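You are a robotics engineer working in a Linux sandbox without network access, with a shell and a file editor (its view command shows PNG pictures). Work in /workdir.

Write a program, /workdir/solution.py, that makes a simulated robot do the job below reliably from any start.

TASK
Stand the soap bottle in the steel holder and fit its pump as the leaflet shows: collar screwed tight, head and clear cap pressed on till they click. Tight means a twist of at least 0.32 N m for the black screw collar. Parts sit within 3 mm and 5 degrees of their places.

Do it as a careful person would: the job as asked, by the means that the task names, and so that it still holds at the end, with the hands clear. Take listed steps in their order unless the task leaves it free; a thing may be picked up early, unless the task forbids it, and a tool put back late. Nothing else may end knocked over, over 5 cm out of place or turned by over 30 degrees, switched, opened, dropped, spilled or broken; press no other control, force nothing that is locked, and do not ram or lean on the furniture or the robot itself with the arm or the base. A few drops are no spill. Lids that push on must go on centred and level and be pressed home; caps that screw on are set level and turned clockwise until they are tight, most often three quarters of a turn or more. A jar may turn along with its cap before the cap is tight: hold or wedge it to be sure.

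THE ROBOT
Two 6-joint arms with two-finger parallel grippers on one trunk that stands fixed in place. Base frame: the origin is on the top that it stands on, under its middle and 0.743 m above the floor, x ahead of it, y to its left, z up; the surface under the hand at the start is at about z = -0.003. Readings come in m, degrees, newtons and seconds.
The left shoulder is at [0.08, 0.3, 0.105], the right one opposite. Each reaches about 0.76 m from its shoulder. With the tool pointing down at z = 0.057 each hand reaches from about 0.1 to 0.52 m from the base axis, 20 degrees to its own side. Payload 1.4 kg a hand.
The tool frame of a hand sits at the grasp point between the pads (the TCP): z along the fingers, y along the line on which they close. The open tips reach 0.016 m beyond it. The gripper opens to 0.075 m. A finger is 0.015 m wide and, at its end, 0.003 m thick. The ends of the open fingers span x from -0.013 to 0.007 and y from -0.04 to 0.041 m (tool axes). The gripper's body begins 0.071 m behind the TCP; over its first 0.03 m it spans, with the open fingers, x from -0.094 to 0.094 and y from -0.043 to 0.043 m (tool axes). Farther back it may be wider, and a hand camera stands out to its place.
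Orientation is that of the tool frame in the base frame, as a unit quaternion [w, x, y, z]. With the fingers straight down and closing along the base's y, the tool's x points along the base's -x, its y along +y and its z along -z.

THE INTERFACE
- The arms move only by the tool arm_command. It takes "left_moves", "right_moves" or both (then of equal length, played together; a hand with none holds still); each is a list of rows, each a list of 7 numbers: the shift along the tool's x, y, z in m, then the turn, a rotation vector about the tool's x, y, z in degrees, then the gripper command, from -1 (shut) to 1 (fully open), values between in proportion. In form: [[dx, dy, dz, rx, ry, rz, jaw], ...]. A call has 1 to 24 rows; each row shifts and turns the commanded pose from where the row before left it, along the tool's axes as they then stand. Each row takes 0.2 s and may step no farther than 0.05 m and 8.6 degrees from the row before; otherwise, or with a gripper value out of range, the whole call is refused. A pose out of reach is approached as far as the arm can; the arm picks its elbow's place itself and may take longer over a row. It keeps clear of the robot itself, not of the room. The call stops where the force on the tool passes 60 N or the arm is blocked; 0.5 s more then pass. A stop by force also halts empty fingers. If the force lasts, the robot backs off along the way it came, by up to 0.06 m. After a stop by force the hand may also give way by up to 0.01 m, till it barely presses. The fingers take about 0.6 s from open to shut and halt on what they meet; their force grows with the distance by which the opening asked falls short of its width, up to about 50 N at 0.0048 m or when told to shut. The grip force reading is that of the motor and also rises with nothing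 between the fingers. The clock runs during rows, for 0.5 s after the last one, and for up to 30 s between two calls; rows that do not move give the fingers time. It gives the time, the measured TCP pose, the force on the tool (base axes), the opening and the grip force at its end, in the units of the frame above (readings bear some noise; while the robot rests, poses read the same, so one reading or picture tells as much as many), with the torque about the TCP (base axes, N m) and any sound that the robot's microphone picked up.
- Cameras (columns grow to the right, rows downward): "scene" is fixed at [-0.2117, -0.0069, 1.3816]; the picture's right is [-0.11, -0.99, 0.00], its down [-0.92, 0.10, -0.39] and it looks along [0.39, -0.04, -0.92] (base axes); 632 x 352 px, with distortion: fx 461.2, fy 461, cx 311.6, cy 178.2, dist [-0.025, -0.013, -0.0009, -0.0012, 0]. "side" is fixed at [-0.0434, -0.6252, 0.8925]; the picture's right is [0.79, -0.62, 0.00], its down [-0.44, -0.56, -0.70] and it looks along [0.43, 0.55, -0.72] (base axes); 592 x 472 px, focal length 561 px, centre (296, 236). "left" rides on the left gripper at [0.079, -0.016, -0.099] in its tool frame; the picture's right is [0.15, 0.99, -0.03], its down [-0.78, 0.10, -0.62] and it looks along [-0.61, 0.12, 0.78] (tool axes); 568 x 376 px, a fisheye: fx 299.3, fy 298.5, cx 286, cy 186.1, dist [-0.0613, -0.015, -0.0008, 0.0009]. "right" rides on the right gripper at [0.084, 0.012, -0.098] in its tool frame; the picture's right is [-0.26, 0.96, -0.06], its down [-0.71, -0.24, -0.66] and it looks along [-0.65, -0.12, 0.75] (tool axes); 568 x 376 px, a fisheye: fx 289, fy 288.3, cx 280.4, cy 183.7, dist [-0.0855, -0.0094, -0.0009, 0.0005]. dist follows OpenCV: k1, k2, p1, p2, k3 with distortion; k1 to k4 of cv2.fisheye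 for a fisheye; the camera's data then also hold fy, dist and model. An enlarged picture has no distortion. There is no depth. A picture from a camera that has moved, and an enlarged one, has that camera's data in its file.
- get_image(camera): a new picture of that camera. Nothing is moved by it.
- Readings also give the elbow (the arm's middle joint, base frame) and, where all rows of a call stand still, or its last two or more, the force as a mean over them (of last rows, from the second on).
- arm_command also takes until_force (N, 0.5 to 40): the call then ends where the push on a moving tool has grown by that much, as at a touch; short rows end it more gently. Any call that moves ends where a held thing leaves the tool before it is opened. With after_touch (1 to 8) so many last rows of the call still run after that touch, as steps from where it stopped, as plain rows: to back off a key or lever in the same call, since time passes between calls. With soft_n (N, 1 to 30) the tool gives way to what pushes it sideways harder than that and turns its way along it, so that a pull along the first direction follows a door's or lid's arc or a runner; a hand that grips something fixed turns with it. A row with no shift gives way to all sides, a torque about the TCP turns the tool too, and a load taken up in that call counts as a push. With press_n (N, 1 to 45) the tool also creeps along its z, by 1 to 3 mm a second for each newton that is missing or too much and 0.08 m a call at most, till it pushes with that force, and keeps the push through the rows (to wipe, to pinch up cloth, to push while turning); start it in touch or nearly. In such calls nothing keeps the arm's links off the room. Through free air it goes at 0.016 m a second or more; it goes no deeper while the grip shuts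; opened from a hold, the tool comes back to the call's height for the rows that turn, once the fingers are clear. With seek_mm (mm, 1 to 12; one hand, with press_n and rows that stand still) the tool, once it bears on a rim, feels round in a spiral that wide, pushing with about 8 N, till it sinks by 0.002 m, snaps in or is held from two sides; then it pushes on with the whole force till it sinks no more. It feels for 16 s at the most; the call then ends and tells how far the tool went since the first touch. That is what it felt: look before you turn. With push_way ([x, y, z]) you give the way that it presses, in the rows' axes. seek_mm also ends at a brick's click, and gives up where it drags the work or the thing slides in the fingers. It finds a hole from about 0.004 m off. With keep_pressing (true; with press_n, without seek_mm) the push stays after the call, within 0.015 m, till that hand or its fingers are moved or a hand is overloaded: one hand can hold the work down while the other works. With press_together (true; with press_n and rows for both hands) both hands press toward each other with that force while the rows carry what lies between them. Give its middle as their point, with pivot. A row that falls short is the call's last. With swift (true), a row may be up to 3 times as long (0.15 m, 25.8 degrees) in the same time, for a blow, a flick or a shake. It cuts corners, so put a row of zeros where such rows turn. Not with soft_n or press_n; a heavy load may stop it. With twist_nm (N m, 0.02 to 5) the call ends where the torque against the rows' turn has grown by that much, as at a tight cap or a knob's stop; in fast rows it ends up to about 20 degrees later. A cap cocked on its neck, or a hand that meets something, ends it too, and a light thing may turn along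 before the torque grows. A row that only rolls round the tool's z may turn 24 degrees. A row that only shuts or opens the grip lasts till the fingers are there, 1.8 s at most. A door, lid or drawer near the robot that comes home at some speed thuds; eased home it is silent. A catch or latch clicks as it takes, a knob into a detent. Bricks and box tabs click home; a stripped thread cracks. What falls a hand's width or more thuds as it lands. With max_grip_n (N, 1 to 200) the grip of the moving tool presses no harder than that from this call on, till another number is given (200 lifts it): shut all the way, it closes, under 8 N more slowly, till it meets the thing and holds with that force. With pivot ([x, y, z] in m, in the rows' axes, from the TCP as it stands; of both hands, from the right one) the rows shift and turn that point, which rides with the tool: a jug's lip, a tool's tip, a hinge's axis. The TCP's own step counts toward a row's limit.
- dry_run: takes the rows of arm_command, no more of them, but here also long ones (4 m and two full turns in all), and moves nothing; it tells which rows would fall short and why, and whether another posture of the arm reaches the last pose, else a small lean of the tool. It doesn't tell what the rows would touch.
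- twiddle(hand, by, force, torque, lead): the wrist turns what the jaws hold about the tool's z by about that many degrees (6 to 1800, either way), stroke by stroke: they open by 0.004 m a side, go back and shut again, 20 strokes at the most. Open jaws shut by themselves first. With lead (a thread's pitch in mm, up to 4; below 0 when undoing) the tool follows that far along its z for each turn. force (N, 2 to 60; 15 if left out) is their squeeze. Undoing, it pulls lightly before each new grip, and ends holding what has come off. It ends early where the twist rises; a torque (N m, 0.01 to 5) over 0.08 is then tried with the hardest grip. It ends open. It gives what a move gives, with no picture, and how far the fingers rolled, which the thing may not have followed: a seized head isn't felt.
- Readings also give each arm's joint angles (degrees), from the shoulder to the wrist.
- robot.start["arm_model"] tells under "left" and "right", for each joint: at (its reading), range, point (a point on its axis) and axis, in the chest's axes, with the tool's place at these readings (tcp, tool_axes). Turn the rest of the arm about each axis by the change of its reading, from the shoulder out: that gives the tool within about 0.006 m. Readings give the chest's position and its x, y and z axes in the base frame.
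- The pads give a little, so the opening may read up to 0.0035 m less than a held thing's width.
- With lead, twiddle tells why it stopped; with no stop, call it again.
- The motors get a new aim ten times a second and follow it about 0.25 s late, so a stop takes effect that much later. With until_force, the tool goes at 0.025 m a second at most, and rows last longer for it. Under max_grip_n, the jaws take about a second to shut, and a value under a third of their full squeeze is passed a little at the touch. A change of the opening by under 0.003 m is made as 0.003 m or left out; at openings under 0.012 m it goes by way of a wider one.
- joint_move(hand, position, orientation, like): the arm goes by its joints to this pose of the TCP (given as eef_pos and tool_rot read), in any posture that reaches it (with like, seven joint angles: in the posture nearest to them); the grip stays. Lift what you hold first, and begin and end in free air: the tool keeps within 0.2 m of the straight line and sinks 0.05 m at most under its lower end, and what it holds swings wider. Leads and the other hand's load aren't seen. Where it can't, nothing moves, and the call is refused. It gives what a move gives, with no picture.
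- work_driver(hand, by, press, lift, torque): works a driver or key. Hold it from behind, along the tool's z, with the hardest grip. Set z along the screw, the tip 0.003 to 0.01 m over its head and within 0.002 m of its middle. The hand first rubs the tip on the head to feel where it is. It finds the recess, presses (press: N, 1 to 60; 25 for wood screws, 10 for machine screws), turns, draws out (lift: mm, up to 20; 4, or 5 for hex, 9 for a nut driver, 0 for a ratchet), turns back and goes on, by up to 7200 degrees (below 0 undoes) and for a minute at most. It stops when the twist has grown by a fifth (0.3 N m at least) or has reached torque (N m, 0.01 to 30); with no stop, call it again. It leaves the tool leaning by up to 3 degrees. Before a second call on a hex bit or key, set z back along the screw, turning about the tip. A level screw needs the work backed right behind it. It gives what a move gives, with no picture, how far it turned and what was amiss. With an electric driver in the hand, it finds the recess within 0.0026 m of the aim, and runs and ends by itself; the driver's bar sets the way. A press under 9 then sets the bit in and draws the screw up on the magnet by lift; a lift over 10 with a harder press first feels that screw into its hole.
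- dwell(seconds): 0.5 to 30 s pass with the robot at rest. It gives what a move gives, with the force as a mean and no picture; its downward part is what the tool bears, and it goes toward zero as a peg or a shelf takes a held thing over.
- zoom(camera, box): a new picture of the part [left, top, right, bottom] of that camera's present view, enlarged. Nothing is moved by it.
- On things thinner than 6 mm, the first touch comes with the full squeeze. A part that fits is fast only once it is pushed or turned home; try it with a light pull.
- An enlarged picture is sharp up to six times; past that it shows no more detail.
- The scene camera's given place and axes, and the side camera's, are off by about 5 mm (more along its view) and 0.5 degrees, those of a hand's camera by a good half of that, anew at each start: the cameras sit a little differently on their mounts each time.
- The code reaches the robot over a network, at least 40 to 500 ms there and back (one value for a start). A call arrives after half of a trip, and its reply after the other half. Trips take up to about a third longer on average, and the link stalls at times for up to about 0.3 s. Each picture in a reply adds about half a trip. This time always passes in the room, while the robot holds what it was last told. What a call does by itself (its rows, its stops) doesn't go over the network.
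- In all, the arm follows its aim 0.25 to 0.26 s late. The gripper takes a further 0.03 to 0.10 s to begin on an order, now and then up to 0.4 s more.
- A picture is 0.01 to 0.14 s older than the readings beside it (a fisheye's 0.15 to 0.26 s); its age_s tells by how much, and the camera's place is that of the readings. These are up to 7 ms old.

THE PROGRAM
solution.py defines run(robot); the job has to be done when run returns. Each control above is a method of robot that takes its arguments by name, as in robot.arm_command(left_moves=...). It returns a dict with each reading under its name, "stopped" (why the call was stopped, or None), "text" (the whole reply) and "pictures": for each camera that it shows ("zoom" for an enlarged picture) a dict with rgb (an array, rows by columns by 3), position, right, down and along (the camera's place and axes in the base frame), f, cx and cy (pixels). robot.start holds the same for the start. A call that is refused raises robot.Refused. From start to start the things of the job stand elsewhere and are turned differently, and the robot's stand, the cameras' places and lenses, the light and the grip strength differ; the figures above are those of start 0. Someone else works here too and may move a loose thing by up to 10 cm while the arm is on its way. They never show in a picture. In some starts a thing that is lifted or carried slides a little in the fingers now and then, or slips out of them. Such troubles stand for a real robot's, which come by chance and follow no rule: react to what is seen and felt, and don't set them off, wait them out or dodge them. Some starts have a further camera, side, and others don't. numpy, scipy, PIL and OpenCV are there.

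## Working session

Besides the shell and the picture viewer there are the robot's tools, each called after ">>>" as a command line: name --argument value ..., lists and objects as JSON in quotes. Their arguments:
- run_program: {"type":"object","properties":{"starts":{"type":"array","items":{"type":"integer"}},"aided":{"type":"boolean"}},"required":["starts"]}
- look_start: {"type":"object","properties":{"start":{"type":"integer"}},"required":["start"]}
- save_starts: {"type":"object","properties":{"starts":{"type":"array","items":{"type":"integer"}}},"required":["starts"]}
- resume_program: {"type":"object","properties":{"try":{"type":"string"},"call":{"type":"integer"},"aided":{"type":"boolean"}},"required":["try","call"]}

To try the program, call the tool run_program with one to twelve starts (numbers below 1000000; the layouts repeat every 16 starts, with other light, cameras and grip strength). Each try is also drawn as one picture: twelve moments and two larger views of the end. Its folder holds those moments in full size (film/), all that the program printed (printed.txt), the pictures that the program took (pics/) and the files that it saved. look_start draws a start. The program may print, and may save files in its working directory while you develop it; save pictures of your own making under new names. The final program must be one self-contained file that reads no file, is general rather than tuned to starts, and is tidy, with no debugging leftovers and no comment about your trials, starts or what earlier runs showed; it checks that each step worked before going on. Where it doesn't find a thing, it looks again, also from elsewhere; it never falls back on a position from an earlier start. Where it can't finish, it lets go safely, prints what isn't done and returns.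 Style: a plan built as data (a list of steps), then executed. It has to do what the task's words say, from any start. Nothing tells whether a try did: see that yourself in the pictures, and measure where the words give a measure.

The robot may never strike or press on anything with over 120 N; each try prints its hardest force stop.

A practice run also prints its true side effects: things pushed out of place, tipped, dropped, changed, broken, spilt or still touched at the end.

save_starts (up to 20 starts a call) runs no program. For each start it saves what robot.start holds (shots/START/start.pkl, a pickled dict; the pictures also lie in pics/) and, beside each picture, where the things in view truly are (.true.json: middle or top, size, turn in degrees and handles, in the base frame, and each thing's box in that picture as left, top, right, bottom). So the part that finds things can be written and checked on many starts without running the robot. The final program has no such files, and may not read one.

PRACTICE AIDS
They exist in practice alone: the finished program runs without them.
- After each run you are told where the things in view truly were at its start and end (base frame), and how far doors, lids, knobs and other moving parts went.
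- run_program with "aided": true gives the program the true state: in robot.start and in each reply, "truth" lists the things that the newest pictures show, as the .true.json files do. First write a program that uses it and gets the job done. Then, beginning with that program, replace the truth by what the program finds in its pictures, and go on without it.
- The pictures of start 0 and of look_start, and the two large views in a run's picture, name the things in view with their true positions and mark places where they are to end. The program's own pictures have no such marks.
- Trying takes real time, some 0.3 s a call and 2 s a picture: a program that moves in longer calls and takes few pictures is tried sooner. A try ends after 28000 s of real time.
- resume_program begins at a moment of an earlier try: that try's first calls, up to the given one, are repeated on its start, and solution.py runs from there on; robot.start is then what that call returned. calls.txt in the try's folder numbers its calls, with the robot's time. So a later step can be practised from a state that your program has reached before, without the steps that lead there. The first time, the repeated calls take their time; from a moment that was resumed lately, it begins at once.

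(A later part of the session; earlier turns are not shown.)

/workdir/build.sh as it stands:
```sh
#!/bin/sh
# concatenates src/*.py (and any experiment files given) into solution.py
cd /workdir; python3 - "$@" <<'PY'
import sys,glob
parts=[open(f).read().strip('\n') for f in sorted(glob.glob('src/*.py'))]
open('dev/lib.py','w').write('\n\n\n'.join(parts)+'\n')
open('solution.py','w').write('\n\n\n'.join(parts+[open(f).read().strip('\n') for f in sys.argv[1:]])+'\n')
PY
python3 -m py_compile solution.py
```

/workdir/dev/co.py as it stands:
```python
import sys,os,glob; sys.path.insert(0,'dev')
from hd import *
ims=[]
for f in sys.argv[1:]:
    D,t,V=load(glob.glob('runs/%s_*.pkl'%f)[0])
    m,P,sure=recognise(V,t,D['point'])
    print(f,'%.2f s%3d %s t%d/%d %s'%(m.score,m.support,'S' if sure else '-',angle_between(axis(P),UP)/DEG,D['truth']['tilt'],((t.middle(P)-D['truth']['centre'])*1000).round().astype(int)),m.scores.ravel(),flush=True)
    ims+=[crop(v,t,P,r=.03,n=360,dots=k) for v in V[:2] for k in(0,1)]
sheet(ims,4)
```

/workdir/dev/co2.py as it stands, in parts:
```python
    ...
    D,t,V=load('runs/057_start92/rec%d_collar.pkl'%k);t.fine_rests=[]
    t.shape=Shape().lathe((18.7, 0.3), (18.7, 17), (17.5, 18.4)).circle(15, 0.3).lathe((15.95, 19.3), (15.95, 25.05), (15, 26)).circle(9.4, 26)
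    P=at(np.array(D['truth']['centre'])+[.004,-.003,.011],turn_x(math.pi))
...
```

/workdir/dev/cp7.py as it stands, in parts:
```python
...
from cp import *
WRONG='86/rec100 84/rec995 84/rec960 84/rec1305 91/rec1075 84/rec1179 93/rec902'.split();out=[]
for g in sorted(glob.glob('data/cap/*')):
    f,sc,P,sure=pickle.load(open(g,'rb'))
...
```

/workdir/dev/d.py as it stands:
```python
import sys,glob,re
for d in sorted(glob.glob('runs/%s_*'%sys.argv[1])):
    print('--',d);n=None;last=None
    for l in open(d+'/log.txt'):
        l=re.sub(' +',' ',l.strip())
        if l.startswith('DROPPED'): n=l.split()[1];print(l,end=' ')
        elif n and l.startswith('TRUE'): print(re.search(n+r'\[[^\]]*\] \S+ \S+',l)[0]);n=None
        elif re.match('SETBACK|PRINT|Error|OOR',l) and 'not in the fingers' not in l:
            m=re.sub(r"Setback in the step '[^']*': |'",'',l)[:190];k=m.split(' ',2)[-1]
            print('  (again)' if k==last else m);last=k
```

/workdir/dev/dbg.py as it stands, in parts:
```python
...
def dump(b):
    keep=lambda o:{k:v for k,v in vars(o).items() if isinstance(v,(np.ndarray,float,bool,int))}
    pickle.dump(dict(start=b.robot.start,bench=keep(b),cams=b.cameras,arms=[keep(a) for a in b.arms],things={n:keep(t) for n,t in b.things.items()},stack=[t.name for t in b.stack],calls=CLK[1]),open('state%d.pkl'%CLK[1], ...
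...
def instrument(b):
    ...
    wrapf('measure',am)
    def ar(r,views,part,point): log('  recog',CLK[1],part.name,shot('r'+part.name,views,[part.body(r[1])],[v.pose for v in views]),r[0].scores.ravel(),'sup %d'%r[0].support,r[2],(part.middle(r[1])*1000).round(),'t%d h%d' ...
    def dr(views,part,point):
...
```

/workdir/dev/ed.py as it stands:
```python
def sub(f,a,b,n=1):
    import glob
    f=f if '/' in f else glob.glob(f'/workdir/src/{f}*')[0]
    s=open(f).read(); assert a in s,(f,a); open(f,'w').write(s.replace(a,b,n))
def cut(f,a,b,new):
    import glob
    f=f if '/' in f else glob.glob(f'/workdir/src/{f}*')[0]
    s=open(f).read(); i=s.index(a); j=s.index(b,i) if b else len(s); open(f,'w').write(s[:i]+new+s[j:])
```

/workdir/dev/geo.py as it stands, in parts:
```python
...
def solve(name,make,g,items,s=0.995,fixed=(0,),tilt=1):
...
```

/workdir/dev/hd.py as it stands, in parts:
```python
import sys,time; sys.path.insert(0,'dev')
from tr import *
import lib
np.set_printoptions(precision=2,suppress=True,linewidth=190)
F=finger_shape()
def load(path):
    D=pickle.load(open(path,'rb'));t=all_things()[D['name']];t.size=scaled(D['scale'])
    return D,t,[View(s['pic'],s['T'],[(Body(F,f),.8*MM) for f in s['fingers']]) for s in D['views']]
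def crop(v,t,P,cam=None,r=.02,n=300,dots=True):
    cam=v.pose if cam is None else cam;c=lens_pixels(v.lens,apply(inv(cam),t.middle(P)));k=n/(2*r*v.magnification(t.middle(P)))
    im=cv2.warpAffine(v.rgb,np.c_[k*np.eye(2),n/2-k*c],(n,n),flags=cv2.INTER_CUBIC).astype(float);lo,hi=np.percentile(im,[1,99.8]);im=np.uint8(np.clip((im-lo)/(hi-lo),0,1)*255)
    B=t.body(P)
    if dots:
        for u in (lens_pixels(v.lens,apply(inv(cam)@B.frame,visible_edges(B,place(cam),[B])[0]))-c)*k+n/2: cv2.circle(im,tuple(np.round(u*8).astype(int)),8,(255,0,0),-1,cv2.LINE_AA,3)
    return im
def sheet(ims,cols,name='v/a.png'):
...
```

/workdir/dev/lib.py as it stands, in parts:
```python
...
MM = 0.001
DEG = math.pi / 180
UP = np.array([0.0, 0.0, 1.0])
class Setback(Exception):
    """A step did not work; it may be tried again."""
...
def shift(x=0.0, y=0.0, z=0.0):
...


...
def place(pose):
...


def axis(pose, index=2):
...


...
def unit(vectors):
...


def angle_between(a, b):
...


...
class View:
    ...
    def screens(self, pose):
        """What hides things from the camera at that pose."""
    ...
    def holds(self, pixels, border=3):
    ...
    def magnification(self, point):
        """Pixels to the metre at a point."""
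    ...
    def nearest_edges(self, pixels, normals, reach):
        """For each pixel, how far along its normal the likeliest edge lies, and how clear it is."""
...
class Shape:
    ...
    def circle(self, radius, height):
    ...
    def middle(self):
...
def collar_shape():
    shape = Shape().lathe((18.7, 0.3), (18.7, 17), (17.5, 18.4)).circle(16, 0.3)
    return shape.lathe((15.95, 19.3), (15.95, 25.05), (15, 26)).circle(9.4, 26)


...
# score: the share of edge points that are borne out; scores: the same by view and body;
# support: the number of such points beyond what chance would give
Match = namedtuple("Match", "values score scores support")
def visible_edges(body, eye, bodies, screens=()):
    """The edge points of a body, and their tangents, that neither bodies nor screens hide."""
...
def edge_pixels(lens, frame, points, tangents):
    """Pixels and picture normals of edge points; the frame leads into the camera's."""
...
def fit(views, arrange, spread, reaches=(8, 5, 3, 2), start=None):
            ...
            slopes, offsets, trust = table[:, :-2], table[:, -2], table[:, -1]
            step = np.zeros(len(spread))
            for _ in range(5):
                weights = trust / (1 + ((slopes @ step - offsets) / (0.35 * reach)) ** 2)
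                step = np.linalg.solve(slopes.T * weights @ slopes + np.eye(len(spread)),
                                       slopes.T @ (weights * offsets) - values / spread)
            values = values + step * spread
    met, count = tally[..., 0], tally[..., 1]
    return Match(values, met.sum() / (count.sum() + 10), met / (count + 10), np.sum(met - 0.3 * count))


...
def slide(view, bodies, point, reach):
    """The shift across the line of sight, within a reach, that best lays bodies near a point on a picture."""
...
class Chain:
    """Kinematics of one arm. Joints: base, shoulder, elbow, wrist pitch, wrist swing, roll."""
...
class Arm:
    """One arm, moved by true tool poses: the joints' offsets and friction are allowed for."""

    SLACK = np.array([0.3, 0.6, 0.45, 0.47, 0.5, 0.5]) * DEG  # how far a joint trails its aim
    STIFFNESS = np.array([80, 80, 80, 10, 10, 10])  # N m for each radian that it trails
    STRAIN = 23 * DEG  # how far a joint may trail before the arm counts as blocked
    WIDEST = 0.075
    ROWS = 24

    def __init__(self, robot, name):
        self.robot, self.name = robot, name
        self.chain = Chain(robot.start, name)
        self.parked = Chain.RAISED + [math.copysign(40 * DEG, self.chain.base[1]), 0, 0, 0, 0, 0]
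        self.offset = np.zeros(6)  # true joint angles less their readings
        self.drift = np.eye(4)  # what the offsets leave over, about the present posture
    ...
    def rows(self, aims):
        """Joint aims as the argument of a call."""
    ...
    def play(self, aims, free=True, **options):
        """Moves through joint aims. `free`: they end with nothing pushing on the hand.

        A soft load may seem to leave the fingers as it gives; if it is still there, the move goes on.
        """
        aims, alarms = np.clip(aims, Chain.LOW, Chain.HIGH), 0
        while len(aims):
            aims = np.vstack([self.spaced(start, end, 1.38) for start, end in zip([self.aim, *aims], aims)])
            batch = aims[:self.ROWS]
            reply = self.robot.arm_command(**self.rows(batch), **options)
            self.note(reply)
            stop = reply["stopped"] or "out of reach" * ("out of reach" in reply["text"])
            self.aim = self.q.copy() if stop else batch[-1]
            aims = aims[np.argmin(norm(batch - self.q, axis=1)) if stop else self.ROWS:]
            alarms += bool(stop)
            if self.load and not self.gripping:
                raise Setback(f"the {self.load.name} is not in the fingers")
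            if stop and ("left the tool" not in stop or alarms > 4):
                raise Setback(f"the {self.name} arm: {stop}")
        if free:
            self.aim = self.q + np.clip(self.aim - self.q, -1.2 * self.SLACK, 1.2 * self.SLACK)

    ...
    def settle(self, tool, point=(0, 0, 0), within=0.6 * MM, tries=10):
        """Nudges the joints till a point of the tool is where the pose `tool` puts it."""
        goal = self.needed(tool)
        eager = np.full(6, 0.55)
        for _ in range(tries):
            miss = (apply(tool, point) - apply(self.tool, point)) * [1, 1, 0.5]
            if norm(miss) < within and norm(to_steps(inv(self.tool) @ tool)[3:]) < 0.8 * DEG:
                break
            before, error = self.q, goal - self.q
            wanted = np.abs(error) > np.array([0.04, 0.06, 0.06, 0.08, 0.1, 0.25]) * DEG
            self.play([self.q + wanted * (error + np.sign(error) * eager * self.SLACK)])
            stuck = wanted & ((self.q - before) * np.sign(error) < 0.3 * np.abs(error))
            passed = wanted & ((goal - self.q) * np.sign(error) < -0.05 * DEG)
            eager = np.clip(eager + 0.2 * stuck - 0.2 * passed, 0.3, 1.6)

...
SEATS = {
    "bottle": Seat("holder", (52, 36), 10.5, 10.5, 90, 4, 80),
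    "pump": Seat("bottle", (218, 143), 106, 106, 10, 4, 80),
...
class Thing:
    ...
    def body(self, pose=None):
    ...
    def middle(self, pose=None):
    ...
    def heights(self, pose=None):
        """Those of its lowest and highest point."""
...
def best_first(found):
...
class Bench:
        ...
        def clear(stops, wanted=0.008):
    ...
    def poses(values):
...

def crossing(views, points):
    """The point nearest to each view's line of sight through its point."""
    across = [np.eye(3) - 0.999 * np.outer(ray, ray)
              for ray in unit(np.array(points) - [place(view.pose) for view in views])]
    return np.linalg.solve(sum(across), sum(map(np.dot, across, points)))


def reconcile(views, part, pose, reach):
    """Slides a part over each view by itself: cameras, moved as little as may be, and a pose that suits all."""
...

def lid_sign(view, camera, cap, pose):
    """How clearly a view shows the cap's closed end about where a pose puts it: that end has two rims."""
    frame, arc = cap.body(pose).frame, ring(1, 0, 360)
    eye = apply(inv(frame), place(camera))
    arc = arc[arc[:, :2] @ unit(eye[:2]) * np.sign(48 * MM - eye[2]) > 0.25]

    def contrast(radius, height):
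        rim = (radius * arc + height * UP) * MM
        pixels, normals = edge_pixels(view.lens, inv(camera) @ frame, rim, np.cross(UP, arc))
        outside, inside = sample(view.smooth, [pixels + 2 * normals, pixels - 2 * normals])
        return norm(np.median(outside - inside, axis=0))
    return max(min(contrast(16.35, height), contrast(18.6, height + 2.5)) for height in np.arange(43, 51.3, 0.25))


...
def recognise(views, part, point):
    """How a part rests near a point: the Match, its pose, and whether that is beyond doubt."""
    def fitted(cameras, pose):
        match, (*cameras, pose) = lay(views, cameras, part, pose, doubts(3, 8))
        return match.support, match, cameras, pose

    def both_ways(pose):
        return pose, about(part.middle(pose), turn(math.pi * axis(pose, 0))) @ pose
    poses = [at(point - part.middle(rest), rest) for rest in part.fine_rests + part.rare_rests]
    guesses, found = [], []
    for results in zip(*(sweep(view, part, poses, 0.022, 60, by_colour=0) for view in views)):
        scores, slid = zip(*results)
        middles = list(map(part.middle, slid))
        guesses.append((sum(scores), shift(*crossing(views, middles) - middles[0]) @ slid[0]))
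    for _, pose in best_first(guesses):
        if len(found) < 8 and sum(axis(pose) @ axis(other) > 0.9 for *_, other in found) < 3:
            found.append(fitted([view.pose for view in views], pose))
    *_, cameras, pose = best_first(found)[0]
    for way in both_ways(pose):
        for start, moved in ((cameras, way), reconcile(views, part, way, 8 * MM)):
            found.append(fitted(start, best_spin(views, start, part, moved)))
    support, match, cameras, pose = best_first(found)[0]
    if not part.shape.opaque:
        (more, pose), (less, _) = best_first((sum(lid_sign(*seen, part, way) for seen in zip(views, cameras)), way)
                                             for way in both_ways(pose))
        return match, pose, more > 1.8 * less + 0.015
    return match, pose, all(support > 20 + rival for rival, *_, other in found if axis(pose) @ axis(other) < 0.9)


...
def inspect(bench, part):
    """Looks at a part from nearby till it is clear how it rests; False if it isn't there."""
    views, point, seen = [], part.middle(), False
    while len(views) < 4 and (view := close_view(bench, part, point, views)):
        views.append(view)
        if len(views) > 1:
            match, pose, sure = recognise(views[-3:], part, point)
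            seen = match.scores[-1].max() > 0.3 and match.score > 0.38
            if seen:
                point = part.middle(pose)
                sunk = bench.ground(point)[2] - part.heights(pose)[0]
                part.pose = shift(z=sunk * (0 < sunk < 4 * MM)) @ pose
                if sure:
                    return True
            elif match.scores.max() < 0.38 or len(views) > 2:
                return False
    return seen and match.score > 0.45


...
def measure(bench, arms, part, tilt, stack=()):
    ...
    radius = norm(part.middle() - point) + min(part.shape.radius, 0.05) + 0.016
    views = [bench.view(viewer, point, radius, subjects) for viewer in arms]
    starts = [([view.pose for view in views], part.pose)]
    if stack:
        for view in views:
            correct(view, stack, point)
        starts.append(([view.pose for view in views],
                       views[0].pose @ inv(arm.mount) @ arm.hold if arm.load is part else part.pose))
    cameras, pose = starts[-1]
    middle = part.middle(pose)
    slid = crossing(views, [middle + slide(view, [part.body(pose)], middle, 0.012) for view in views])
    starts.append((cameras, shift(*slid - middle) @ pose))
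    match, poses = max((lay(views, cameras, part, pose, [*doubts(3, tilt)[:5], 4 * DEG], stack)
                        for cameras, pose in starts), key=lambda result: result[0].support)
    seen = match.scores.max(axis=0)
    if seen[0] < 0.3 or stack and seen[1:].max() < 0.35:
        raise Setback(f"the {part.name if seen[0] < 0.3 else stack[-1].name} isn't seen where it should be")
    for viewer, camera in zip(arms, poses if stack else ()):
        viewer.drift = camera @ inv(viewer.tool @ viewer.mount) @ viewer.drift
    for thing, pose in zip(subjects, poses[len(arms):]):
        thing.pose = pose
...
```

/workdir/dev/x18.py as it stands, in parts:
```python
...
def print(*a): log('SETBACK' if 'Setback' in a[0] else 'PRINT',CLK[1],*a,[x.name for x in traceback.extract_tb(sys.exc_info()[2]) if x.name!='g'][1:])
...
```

```bash
cd /workdir && python3 - <<'E'
import sys; sys.path.insert(0,'dev')
from ed import *
sub('40','.circle(16, 0.3)','.circle(15, 0.3)')
E
./build.sh; cat > dev/co3.py <<'E'
import sys,os,glob; sys.path.insert(0,'dev')
from hd import *
F_=sorted(glob.glob('runs/05[137]_*/rec*_collar.pkl')+glob.glob('runs/05[137]_*/rec*_head.pkl'));R=[];L=lib.lay;Hy=[]
def spy(*a):
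    r=L(*a);Hy.append(r);return r
lib.lay=spy
for f in F_[int(sys.argv[1])::2]:
    D,t,V=load(f);Hy.clear();m,P,sure=recognise(V,t,D['point']);H=[]
    if norm(t.middle(P)-D['truth']['centre'])>.025: continue
    for m,(*cams,p) in Hy:
        B=t.body(p);rows=[]
        for v,c in zip(V,cams):
            pts,tan=visible_edges(B,place(c),[B],v.screens(c));px,n=edge_pixels(v.lens,inv(c)@B.frame,pts,tan);k=v.holds(px);px,n=px[k],n[k]
            if len(px)<4: continue
            blur=math.hypot(1.1,.2*MM*v.magnification(t.middle(p)));row=[]
            for d in (0,-7,7,-12,12):
                o,cl=v.nearest_edges(px+d*n,n,3);row+=[cl,np.exp(-(o/blur)**2)]
            rows.append(np.array(row).T)
        H.append((m.support,m.score,axis(p),np.vstack(rows).astype(np.float16)))
    R.append((f[5:-4],D['truth']['tilt'],H))
pickle.dump(R,open('data/hyp%s.pkl'%sys.argv[1],'wb'))
E
(OMP_NUM_THREADS=1 python3 dev/co3.py 0 & OMP_NUM_THREADS=1 python3 dev/co3.py 1; wait); cat > dev/co4.py <<'E'
import pickle,numpy as np
R=pickle.load(open('data/hyp0.pkl','rb'))+pickle.load(open('data/hyp1.pkl','rb'))
def hit(T,k=0,p=1): return T[:,2*k]**p*T[:,2*k+1]
Fs={'c.3':lambda T:(hit(T)-.3).sum(),'c.36':lambda T:(hit(T)-.36).sum(),'c.42':lambda T:(hit(T)-.42).sum(),
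 'local':lambda T:(hit(T)-np.mean([hit(T,k) for k in(1,2,3,4)],0)).sum(),'p3':lambda T:(hit(T,0,3)-.2).sum(),'p3b':lambda T:(hit(T,0,3)-.3).sum(),'z':lambda T:20*(hit(T)-.3).sum()/np.sqrt(len(T))}
for n,F in Fs.items():
  for part in('collar','head'):
    out=[]
    for f,tilt,H in R:
        if part not in f or max(h[1] for h in H)<.38: continue
        s=np.array([F(h[3].astype(float)) for h in H]);ok=np.array([abs(np.degrees(np.arccos(np.clip(h[2][2],-1,1)))-tilt)<28 for h in H])
        out.append((s[ok].max(initial=-99)-s[~ok].max(initial=-99),f[9:].split('_')[0].replace('rec','')))
    out.sort();print(n,part,len(out),' '.join('%d:%s'%o for o in out[:7]),'| %d %d'%tuple(np.percentile([o[0] for o in out],[25,50])))
E
python3 dev/co4.py
```

```text
c.3 collar 70 -30:92/940 -20:92/858 2:92/775 3:92/781 9:92/615 13:92/850 19:92/622 | 133 152
c.3 head 95 16:88/228 18:88/648 20:88/694 20:88/766 21:88/730 21:93/706 22:88/806 | 36 48
c.36 collar 70 -15:92/940 -1:92/858 16:92/775 23:92/615 24:92/781 25:92/850 28:86/124 | 120 137
c.36 head 95 19:88/228 21:88/648 21:88/694 21:88/766 22:93/706 23:88/730 23:88/842 | 37 49
c.42 collar 70 -1:92/940 15:86/124 16:92/858 31:92/775 37:92/615 38:92/850 45:92/781 | 106 124
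c.42 head 95 22:88/228 22:88/694 22:88/766 23:93/706 23:88/648 24:88/842 26:88/730 | 38 49
local collar 70 5:92/940 20:92/858 36:86/124 38:92/775 43:92/615 49:92/850 64:90/137 | 129 153
local head 95 7:88/228 8:88/648 11:88/694 12:88/766 13:88/730 13:88/655 14:88/806 | 27 40
p3 collar 70 -26:92/940 -10:92/858 17:92/775 20:92/615 23:92/850 29:92/781 40:92/622 | 154 169
p3 head 95 18:88/228 19:88/694 19:88/766 19:88/648 21:88/730 22:93/706 24:88/842 | 35 52
p3b collar 70 -2:92/940 20:92/858 25:86/124 41:92/775 43:92/615 44:92/850 63:92/781 | 133 146
p3b head 95 20:88/694 21:88/766 22:88/228 23:93/706 24:88/648 25:88/842 25:88/730 | 37 53
z collar 70 -6:92/940 10:92/858 24:86/124 32:92/775 37:92/781 38:92/850 40:92/615 | 90 106
z head 95 25:88/694 25:93/706 26:88/766 27:88/842 28:88/228 31:88/648 34:88/730 | 41 50
```

```bash
cd /workdir && grep -n "support" src/*.py | grep -v "^src/82\|^src/50"; python3 - <<'E'
import sys; sys.path.insert(0,'dev')
from ed import *
sub('50','# support: the number of such points beyond what chance would give','# support: how far their number stands out from what chance would give')
sub('50','''    return Match(values, met.sum() / (count.sum() + 10), met / (count + 10), np.sum(met - 0.3 * count))''','''    return Match(values, met.sum() / (count.sum() + 10), met / (count + 10),
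                 np.sum(met - 0.33 * count) / math.sqrt(count.sum() + 10))''')
sub('82','support > 20 + rival','support > 1.2 + rival')
cut('82','''    cameras, pose = starts[-1]''','''    match, poses = max(''','''    starts.append((starts[-1][0], reconcile(views, part, starts[-1][1], 0.012)[1]))
''')
sub('dev/dbg.py',"'sup %d'%r[0].support","'sup %.1f'%r[0].support")
E
./build.sh; python3 dev/co.py 057_start92/rec940 057_start92/rec858 057_start86/rec124
```

```text
057_start92/rec940 0.47 s  3 - t12/180 [ 3 -4  3] [0.45 0.47]
057_start92/rec858 0.61 s  6 S t177/180 [ 4 -2 -3] [0.61 0.58 0.57]
057_start86/rec124 0.45 s  3 - t8/0 [-2  2 -2] [0.4  0.49]
```

View /workdir/v/a.png

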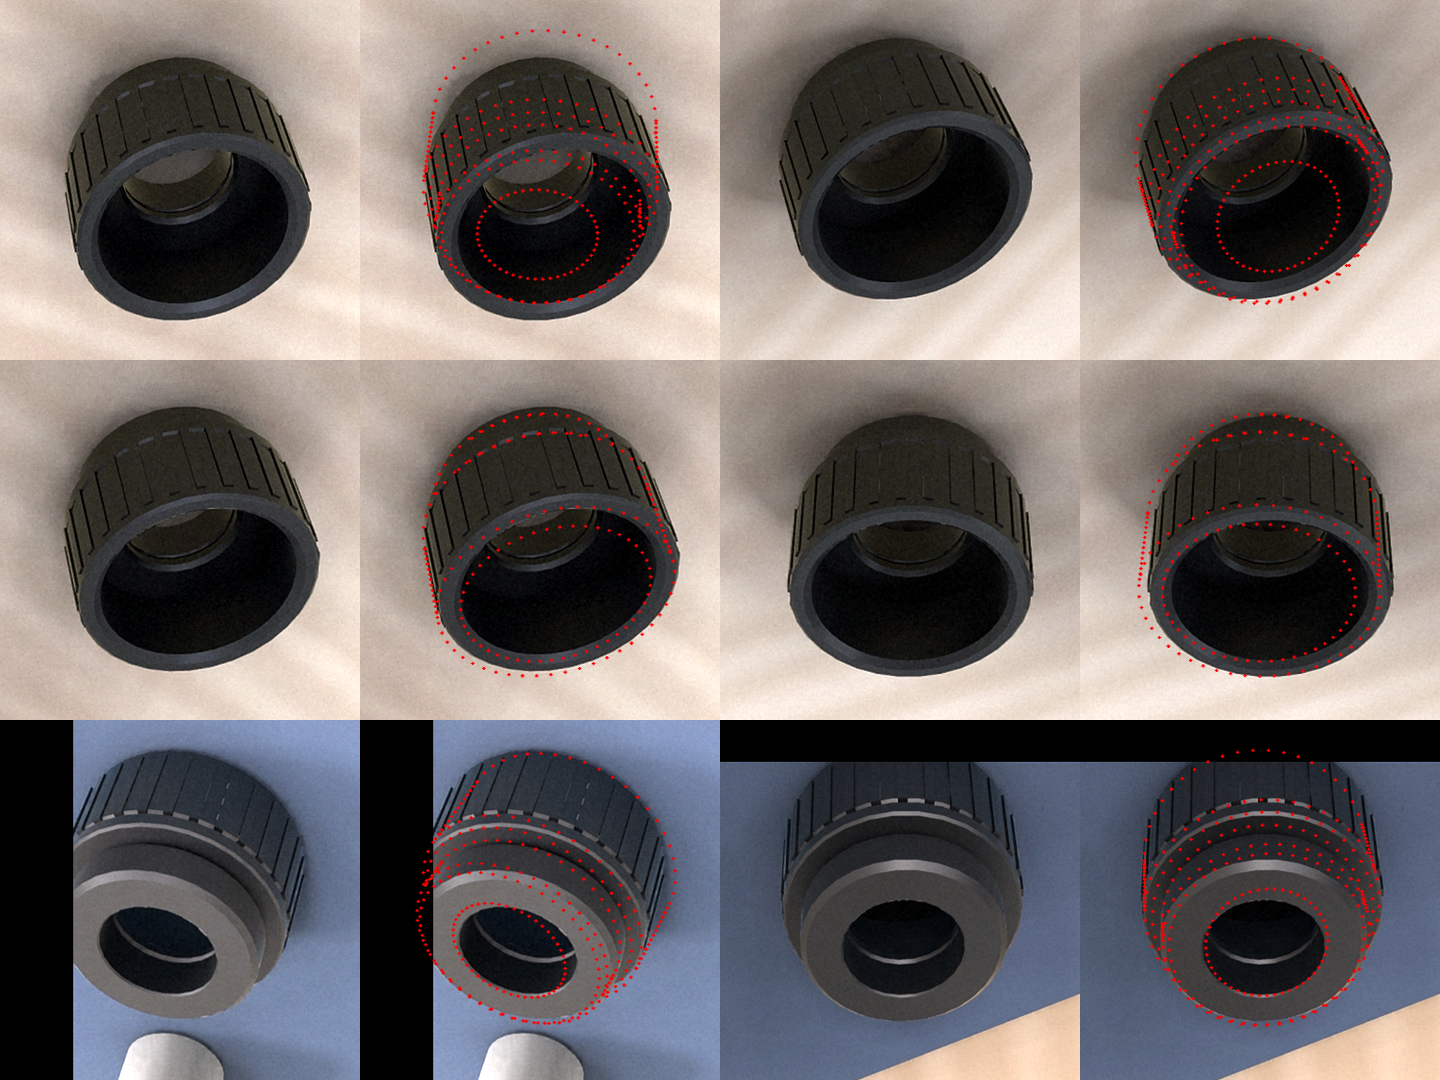

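```bash
cd /workdir && python3 - <<'E'
import sys; sys.path.insert(0,'dev')
from ed import *
cut('82','def crossing(views, points):','def lid_sign','''def reconcile(views, part, poses):
    """From a part's pose in each view by itself, one for all: slightly moved cameras, and that pose."""
    middles = np.array([part.middle(pose) for pose in poses])
    across = [np.eye(3) - 0.999 * np.outer(ray, ray) for ray in unit(middles - [place(view.pose) for view in views])]
    common = np.linalg.solve(sum(across), sum(map(np.dot, across, middles)))
    moves = np.clip(list(map(np.dot, across, common - middles)), -3 * MM, 3 * MM)
    return [shift(*move) @ view.pose for move, view in zip(moves, views)], shift(*common - middles[0]) @ poses[0]


def slide_over(views, part, pose, reach):
    """The same, after the part has been slid to its best place in each view."""
    return reconcile(views, part, [shift(*slide(view, [part.body(pose)], part.middle(pose), reach)) @ pose
                                   for view in views])


''')
sub('82','''        middles = list(map(part.middle, slid))
        guesses.append((sum(scores), shift(*crossing(views, middles) - middles[0]) @ slid[0]))
    for _, pose in best_first(guesses):''','''        guesses.append((sum(scores), *reconcile(views, part, slid)))
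    for _, cameras, pose in best_first(guesses):''')
sub('82','found.append(fitted([view.pose for view in views], pose))','found.append(fitted(cameras, pose))')
sub('82','reconcile(views, part, way, 8 * MM)','slide_over(views, part, way, 8 * MM)')
sub('82','reconcile(views, part, starts[-1][1], 0.012)','slide_over(views, part, starts[-1][1], 0.012)')
E
./build.sh; cat > dev/co3.py <<'E'
import sys,os,glob; sys.path.insert(0,'dev')
from hd import *
WRONG='86/rec100 84/rec995 84/rec960 84/rec1305 91/rec1075 84/rec1179 93/rec902'.split()
F_=sorted(glob.glob('runs/05[137]_*/rec*.pkl'));n=0;un=0
for f in F_[int(sys.argv[1])::2]:
    D,t,V=load(f);m,P,sure=recognise(V,t,D['point']);e=(t.middle(P)-D['truth']['centre'])*1000
    seen=m.scores[-1].max()>.3 and m.score>.38;there=norm((D['point']-D['truth']['centre'])[:2])<.02;tl=angle_between(axis(P),UP)/DEG
    ok=abs(tl-D['truth']['tilt'])<25 and norm(e)<22
    g='data/cap/'+f[5:].replace('/','_')
    if os.path.exists(g):
        _,sc,P0,_=pickle.load(open(g,'rb'))
        if sc.mean()>=.38 and ok: ok=(axis(P)@axis(P0)>0)!=(f[14:-8] in WRONG)
    n+=seen;un+=seen and not sure
    if seen and not ok or there and not seen: print(f[5:-4],'%.2f s%.1f %s t%d/%d %s'%(m.score,m.support,'S' if sure else '-',tl,D['truth']['tilt'],e.round().astype(int)),m.scores.ravel(),flush=True)
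print('seen',n,'unsure',un)
E
(OMP_NUM_THREADS=1 python3 dev/co3.py 0 & OMP_NUM_THREADS=1 python3 dev/co3.py 1; wait) | sort
```

```text
053_start73/rec103_cap 0.37 s1.0 S t92/90 [0 6 6] [0.35 0.38]
057_start84/rec1154_cap 0.45 s2.5 S t104/90 [-306  495   -2] [0.43 0.45]
057_start84/rec717_head 0.43 s2.0 - t89/90 [-324 -229  122] [0.43 0.4 ]
057_start84/rec723_head 0.52 s4.5 - t90/90 [-328 -233   96] [0.45 0.46 0.58]
057_start84/rec728_head 0.49 s4.1 - t177/90 [-319 -225  107] [0.37 0.53 0.52]
057_start85/rec102_cap 0.45 s2.6 - t89/90 [18  6 -2] [0.53 0.36]
057_start85/rec1043_cap 0.41 s1.9 - t91/90 [-116 -500    5] [0.4  0.38 0.39]
057_start85/rec827_cap 0.39 s1.3 S t89/90 [-538 -724    7] [0.28 0.48]
057_start85/rec880_cap 0.39 s1.3 S t89/90 [-515 -702   15] [0.26 0.51]
057_start85/rec959_cap 0.41 s1.7 S t88/90 [-215 -120  -14] [0.34 0.47]
057_start91/rec748_head 0.40 s1.5 - t173/90 [-213  -57  126] [0.43 0.33]
seen 129 unsure 9
seen 134 unsure 11
```

```bash
cd /workdir; for x in "84 1154" "84 717" "84 723" "84 728" "85 1043" "85 827" "85 880" "85 959" "91 748"; do set -- $x; grep "recog $2 " runs/057_start$1/log.txt; done; grep "recog 103 " runs/053_start73/log.txt; python3 dev/co.py 057_start84/rec1154 057_start84/rec723 057_start85/rec959 053_start73/rec103
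```

```text
  recog 1154 cap #111 [0.24 0.31] sup -3 True [ 14. 215.  15.] t82 h-91
  recog 717 head #64 [0.39 0.4 ] sup 20 False [ 259. -102.  118.] t3 h108
  recog 723 head #65 [0.41 0.28 0.44] sup 30 False [ 259. -100.  113.] t4 h-15
  recog 728 head #66 [0.2  0.45 0.43] sup 51 False [264. -91. 122.] t177 h-72
  recog 1043 cap #91 [0.29 0.4  0.39] sup 39 False [ 499. -149.   18.] t88 h-172
  recog 827 cap #78 [0.55 0.31] sup 50 True [  77. -373.   21.] t90 h129
  recog 880 cap #80 [0.29 0.32] sup 7 True [ 106. -342.   30.] t90 h134
  recog 959 cap #84 [0.31 0.38] sup 15 False [393. 240.  16.] t99 h-149
  recog 748 head #74 [0.4  0.29] sup 18 False [336. -98. 126.] t3 h19
  recog 103 cap #1 [0.35 0.37] sup 28 False [ 312. -379.   20.] t92 h-82
057_start84/rec1154 0.45 s  2 S t104/90 [-306  495   -2] [0.43 0.45]
057_start84/rec723 0.52 s  4 - t90/90 [-328 -233   96] [0.45 0.46 0.58]
057_start85/rec959 0.41 s  1 S t88/90 [-215 -120  -14] [0.34 0.47]
053_start73/rec103 0.37 s  0 S t92/90 [0 6 6] [0.35 0.38]
```

View /workdir/v/a.png

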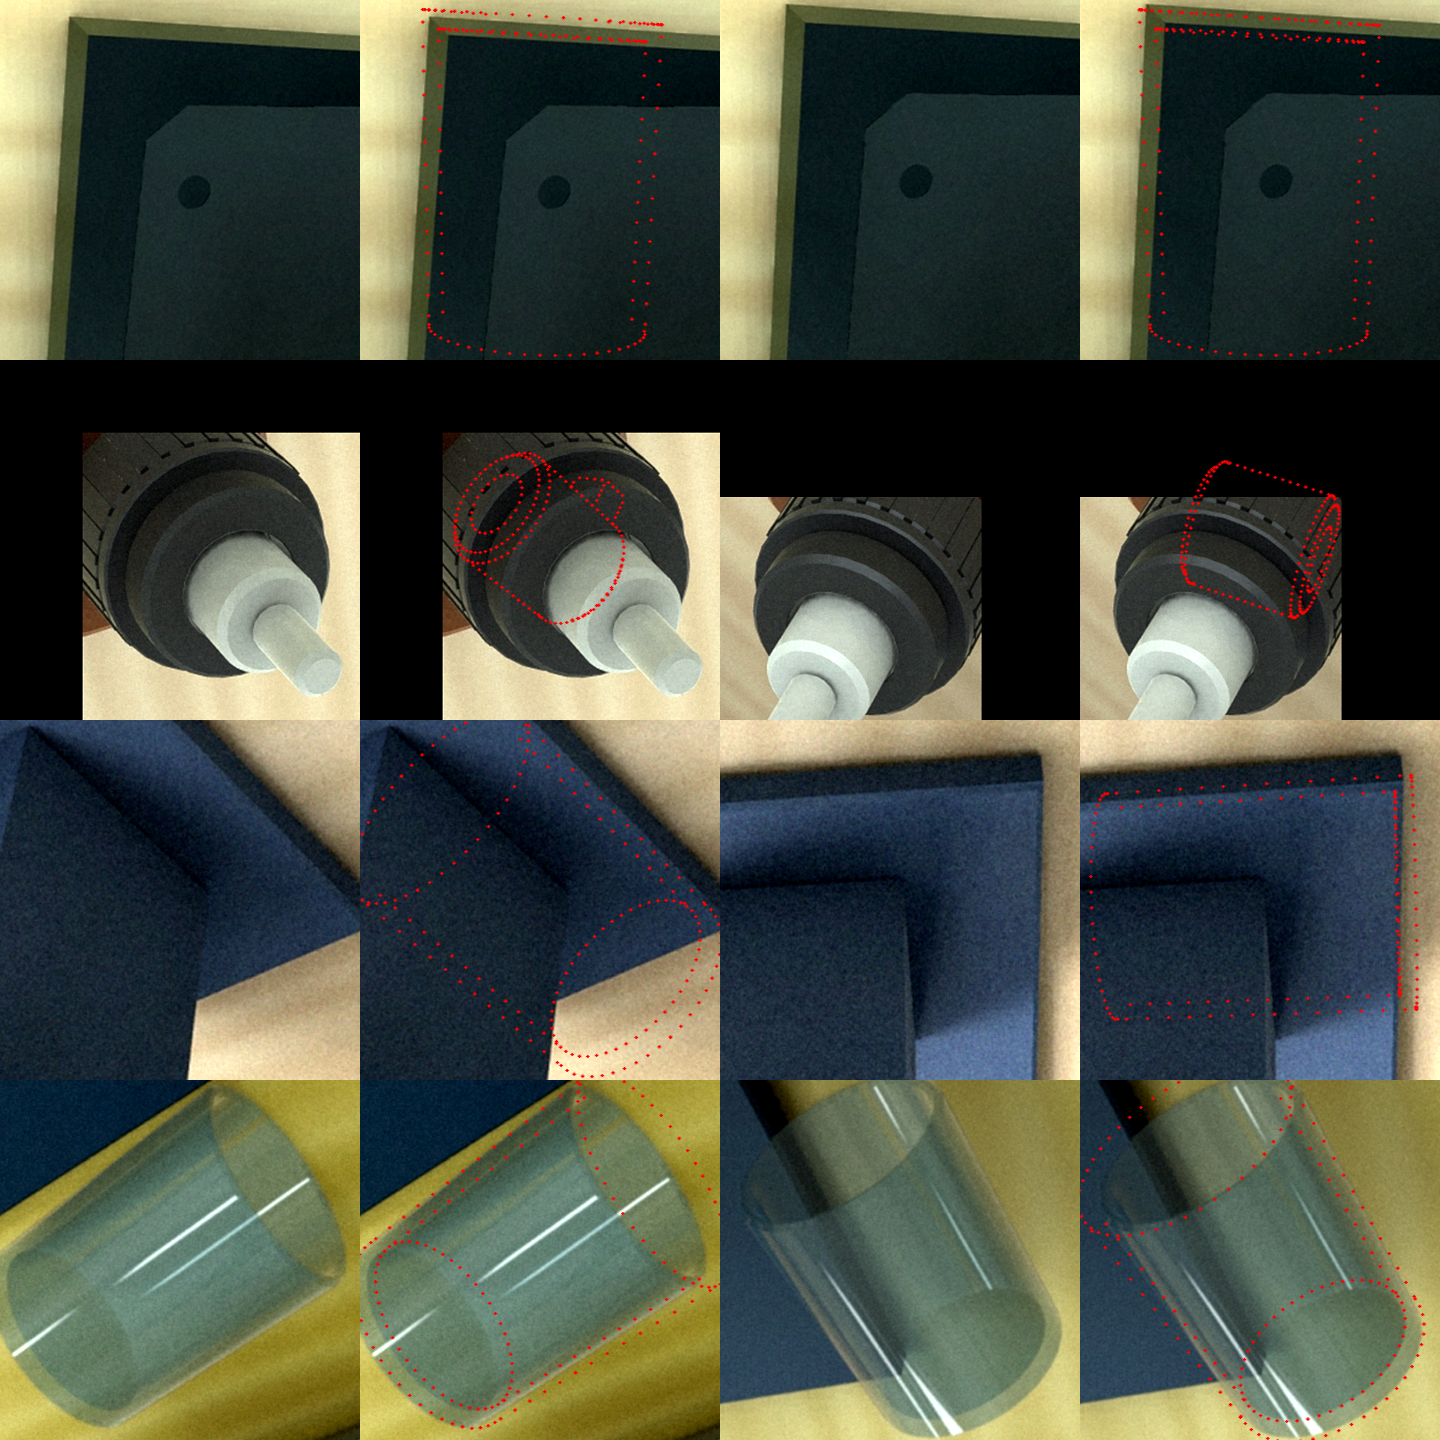

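```bash
cd /workdir && cat > dev/co5.py <<'E'
import sys,os,glob; sys.path.insert(0,'dev')
from hd import *
F_=sorted(glob.glob('runs/05[137]_*/rec*.pkl'));R=[];L=lib.lay;Hy=[]
def spy(*a):
    r=L(*a);Hy.append(r);return r
lib.lay=spy
for f in F_[int(sys.argv[1])::2]:
    D,t,V=load(f);Hy.clear();m,P,sure=recognise(V,t,D['point'])
    m,(*cams,p)=max(Hy,key=lambda h:h[0].support);B=t.body(p);rows=[]
    for v,c in zip(V,cams):
        pts,tan=visible_edges(B,place(c),[B],v.screens(c));px,n=edge_pixels(v.lens,inv(c)@B.frame,pts,tan);k=v.holds(px);px,n=px[k],n[k]
        if len(px)<4: continue
        blur=math.hypot(1.1,.2*MM*v.magnification(t.middle(p)));row=[]
        for d in (0,-7,7,-12,12):
            o,cl=v.nearest_edges(px+d*n,n,3);row+=[cl*np.exp(-(o/blur)**2)]
        rows.append(np.array(row).T)
    R.append((f[5:-4],norm(t.middle(P)-D['truth']['centre'])<.022,m.score,m.support,sure,m.scores.ravel(),np.vstack(rows).mean(0),(t.heights(P)[0]-D['ground'][2])*1000))
pickle.dump(R,open('data/acc%s.pkl'%sys.argv[1],'wb'))
E
(OMP_NUM_THREADS=1 python3 dev/co5.py 0 & OMP_NUM_THREADS=1 python3 dev/co5.py 1; wait); cat > dev/co6.py <<'E'
import pickle,numpy as np
np.set_printoptions(precision=2,suppress=True)
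R=pickle.load(open('data/acc0.pkl','rb'))+pickle.load(open('data/acc1.pkl','rb'))
for ok in (False,True):
    S=sorted([r for r in R if r[1]==ok],key=lambda r:r[2]*(1 if ok else -1));print(ok,len(S))
    for r in S[:14 if ok else 11]: print(' ',r[0][9:],'%.2f s%.1f'%r[2:4],'S' if r[4] else '-',r[5],'ch %.2f ex %.2f z%.0f'%(r[6][1:].mean(),r[6][0]-r[6][1:].mean(),r[7]))
print([(r[0][9:],'%.2f'%(r[6][0]-r[6][1:].mean())) for r in sorted([r for r in R if r[1]],key=lambda r:r[6][0]-r[6][1:].mean())[:8]])
E
python3 dev/co6.py
```

```text
False 41
  84/rec723_head 0.52 s4.5 - [0.45 0.46 0.58] ch 0.43 ex 0.11 z96
  84/rec728_head 0.49 s4.1 - [0.37 0.53 0.52] ch 0.42 ex 0.08 z106
  84/rec1154_cap 0.45 s2.5 S [0.43 0.45] ch 0.13 ex 0.34 z1
  84/rec717_head 0.43 s2.0 - [0.43 0.4 ] ch 0.34 ex 0.10 z122
  85/rec922_cap 0.42 s1.9 S [0.53 0.3 ] ch 0.24 ex 0.19 z8
  85/rec959_cap 0.41 s1.7 S [0.34 0.47] ch 0.28 ex 0.14 z-13
  85/rec1043_cap 0.41 s1.9 - [0.4  0.38 0.39] ch 0.23 ex 0.18 z7
  91/rec748_head 0.40 s1.5 - [0.43 0.33] ch 0.23 ex 0.18 z124
  85/rec827_cap 0.39 s1.3 S [0.28 0.48] ch 0.23 ex 0.18 z9
  85/rec880_cap 0.39 s1.3 S [0.26 0.51] ch 0.24 ex 0.16 z17
  85/rec126_collar 0.38 s1.2 - [0.23 0.47] ch 0.15 ex 0.24 z-17
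True 256
  63/rec114_head 0.37 s0.9 - [0.4  0.31] ch 0.20 ex 0.18 z12
  73/rec103_cap 0.37 s1.0 S [0.35 0.38] ch 0.22 ex 0.16 z7
  84/rec1133_cap 0.41 s1.7 S [0.34 0.45] ch 0.18 ex 0.25 z-5
  73/rec701_cap 0.42 s1.9 S [0.4  0.42] ch 0.21 ex 0.22 z2
  84/rec1436_cap 0.42 s2.0 S [0.46 0.36] ch 0.18 ex 0.26 z-1
  84/rec968_cap 0.43 s2.4 S [0.45 0.47 0.32] ch 0.18 ex 0.26 z-4
  84/rec1092_cap 0.44 s2.6 S [0.44 0.48 0.35] ch 0.19 ex 0.26 z-6
  85/rec102_cap 0.45 s2.6 - [0.53 0.36] ch 0.20 ex 0.27 z-0
  84/rec1300_cap 0.48 s3.5 S [0.51 0.35 0.51] ch 0.18 ex 0.31 z-2
  90/rec892_cap 0.48 s3.0 S [0.45 0.48] ch 0.27 ex 0.22 z1
  73/rec131_cap 0.48 s3.0 S [0.48 0.45] ch 0.23 ex 0.27 z1
  90/rec115_cap 0.49 s3.8 S [0.52 0.47 0.42] ch 0.28 ex 0.21 z1
  91/rec1075_cap 0.49 s3.1 S [0.57 0.39] ch 0.25 ex 0.26 z1
  91/rec1036_cap 0.49 s3.2 S [0.44 0.51] ch 0.18 ex 0.32 z-5
[('73/rec103_cap', '0.16'), ('63/rec114_head', '0.18'), ('90/rec115_cap', '0.21'), ('90/rec892_cap', '0.22'), ('73/rec701_cap', '0.22'), ('90/rec108_cap', '0.23'), ('90/rec467_collar', '0.23'), ('84/rec1133_cap', '0.25')]
```

```bash
cd /workdir && python3 - <<'E'
import sys; sys.path.insert(0,'dev')
from ed import *
sub('82','''                if sure:
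                    return True''','''                if sure and match.score > 0.47:
                    return True''')
sub('82','return seen and match.score > 0.45','return seen and match.score > 0.44 and (sure or abs(sunk) < 8 * MM)')
sub('55','''        aims, alarms = np.clip(aims, Chain.LOW, Chain.HIGH), 0
''','''        aims, alarms, stray = np.clip(aims, Chain.LOW, Chain.HIGH), 0, len(aims) * self.STRAY
''')
sub('55','''            self.aim = self.q + np.clip(self.aim - self.q, -1.2 * self.SLACK, 1.2 * self.SLACK)''','''            likely = np.clip(self.aim, self.q - 1.2 * self.SLACK, self.q + 1.2 * self.SLACK)
            self.aim = np.clip(likely, self.aim - stray, self.aim + stray)''')
sub('55','''    WIDEST = 0.075''','''    STRAY = 0.35 * DEG  # how far a joint's aim may stray in a row from what is reckoned here
    WIDEST = 0.075''')
sub('55','''        for _ in range(tries):
            miss =''','''        for nudges in range(tries):
            miss =''')
sub('55','''                break
            before, error = self.q''','''                break
            if nudges > 3 and norm(miss) > 7 * MM:
                raise Setback(f"something is in the way of the {self.name} hand")
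            before, error = self.q''')
sub('60','(52, 36), 10.5','(52, 36, 27), 10.5')
E
python3 dev/d.py 057 | grep -A12 start89; grep -n "recog.*pump" runs/057_start89/log.txt | head; ls runs/057_start89/*.pkl; cat dev/ld.py
```

```text
-- runs/057_start89
DROPPED pump 0.62 228 pump[ 8 111 2] y33 t81
SETBACK 283 no hand can take the pump where it is. [set_on, fetch, plan_grasp]
  (again)
  (again)
  (again)
  (again)
  (again)
  (again)
PRINT 431 Not done: put the pump into the bottle; set the collar on the neck; screw the collar tight; see how the holder stands now; set the head on the pump; press the head till it clicks; 
-- runs/057_start90
DROPPED bottle 0.44 168 bottle[203 -19 6] y-50 t90
DROPPED pump 0.71 344 pump[13 78 -5] y70 t83
29:  recog 211 pump #16 [0.76 0.73] sup 243 True [327.  69.  76.] t0 h17
44:  recog 250 pump #22 [0.27 0.33] sup 6 False [ 282. -124.   66.] t175 h33
47:  recog 279 pump #23 [0.6  0.59] sup 211 True [295. -11.  12.] t81 h106
53:  recog 305 pump #25 [0.61 0.75] sup 285 True [297. -11.  12.] t81 h106
59:  recog 326 pump #27 [0.61 0.76] sup 288 True [296. -12.  13.] t81 h106
65:  recog 349 pump #29 [0.61 0.75] sup 284 True [296. -11.  12.] t81 h106
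71:  recog 374 pump #31 [0.62 0.77] sup 293 True [296. -11.  14.] t81 h106
77:  recog 395 pump #33 [0.63 0.76] sup 295 True [296. -12.  13.] t80 h106
83:  recog 420 pump #35 [0.6  0.75] sup 281 True [297. -11.  13.] t81 h106
runs/057_start89/rec103_cap.pkl
runs/057_start89/rec113_head.pkl
runs/057_start89/rec125_collar.pkl
runs/057_start89/state125.pkl
runs/057_start89/state204.pkl
runs/057_start89/state244.pkl
runs/057_start89/state295.pkl
runs/057_start89/state320.pkl
runs/057_start89/state341.pkl
runs/057_start89/state364.pkl
runs/057_start89/state389.pkl
runs/057_start89/state410.pkl
import sys; sys.path.insert(0,'dev')
from mock import *
import mock
def load(path,k):
    d=pickle.load(open('runs/'+path+'.pkl','rb'));R=Mock(k%16);R.start=d['start'];R.r.update({k:v for k,v in R.start.items() if k!='pictures'});R.r.update(stopped=None,text='');b=Bench(R);mock.K=k
    vars(b).update(d['bench']);b.stack=[b.things[n] for n in d['stack']]
    for a,v in zip(b.arms,d['arms']):
        vars(a).update(v);a.SLACK=a.SLACK*0;a.aim=a.q;T=a.chain.tool(a.q);R.r[a.name+'_eef_pos']=place(T);R.r[a.name+'_tool_rot']=np.roll(Rotation.from_matrix(T[:3,:3]).as_quat(),1)
    for n,v in d['things'].items(): vars(b.things[n]).update(v)
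    return b
if __name__=='__main__':
    b=load('039_start21/state192',21);c=b.things['cap'];c.pose=shift(*np.array([.565,-.18,.012])-c.middle())@c.pose
    P=Arm.play
    def pl(a,aims,*x,**k):
        print(a.name,a.q/DEG,aims[-1]/DEG,[int(1000*gaps_to(a.bodies(u,a.opening),[b.things['leaflet'].body()])[0]) for u in aims],place(a.tool_at(aims[-1]))*1000);P(a,aims,*x,**k)
    Arm.play=pl
    mock.locate(b,c);c.pose=None;print(b.floor,b.room(b.arms[1],b.arms[1].q,b.obstacles(b.arms[1])));b.park(*b.arms)
```

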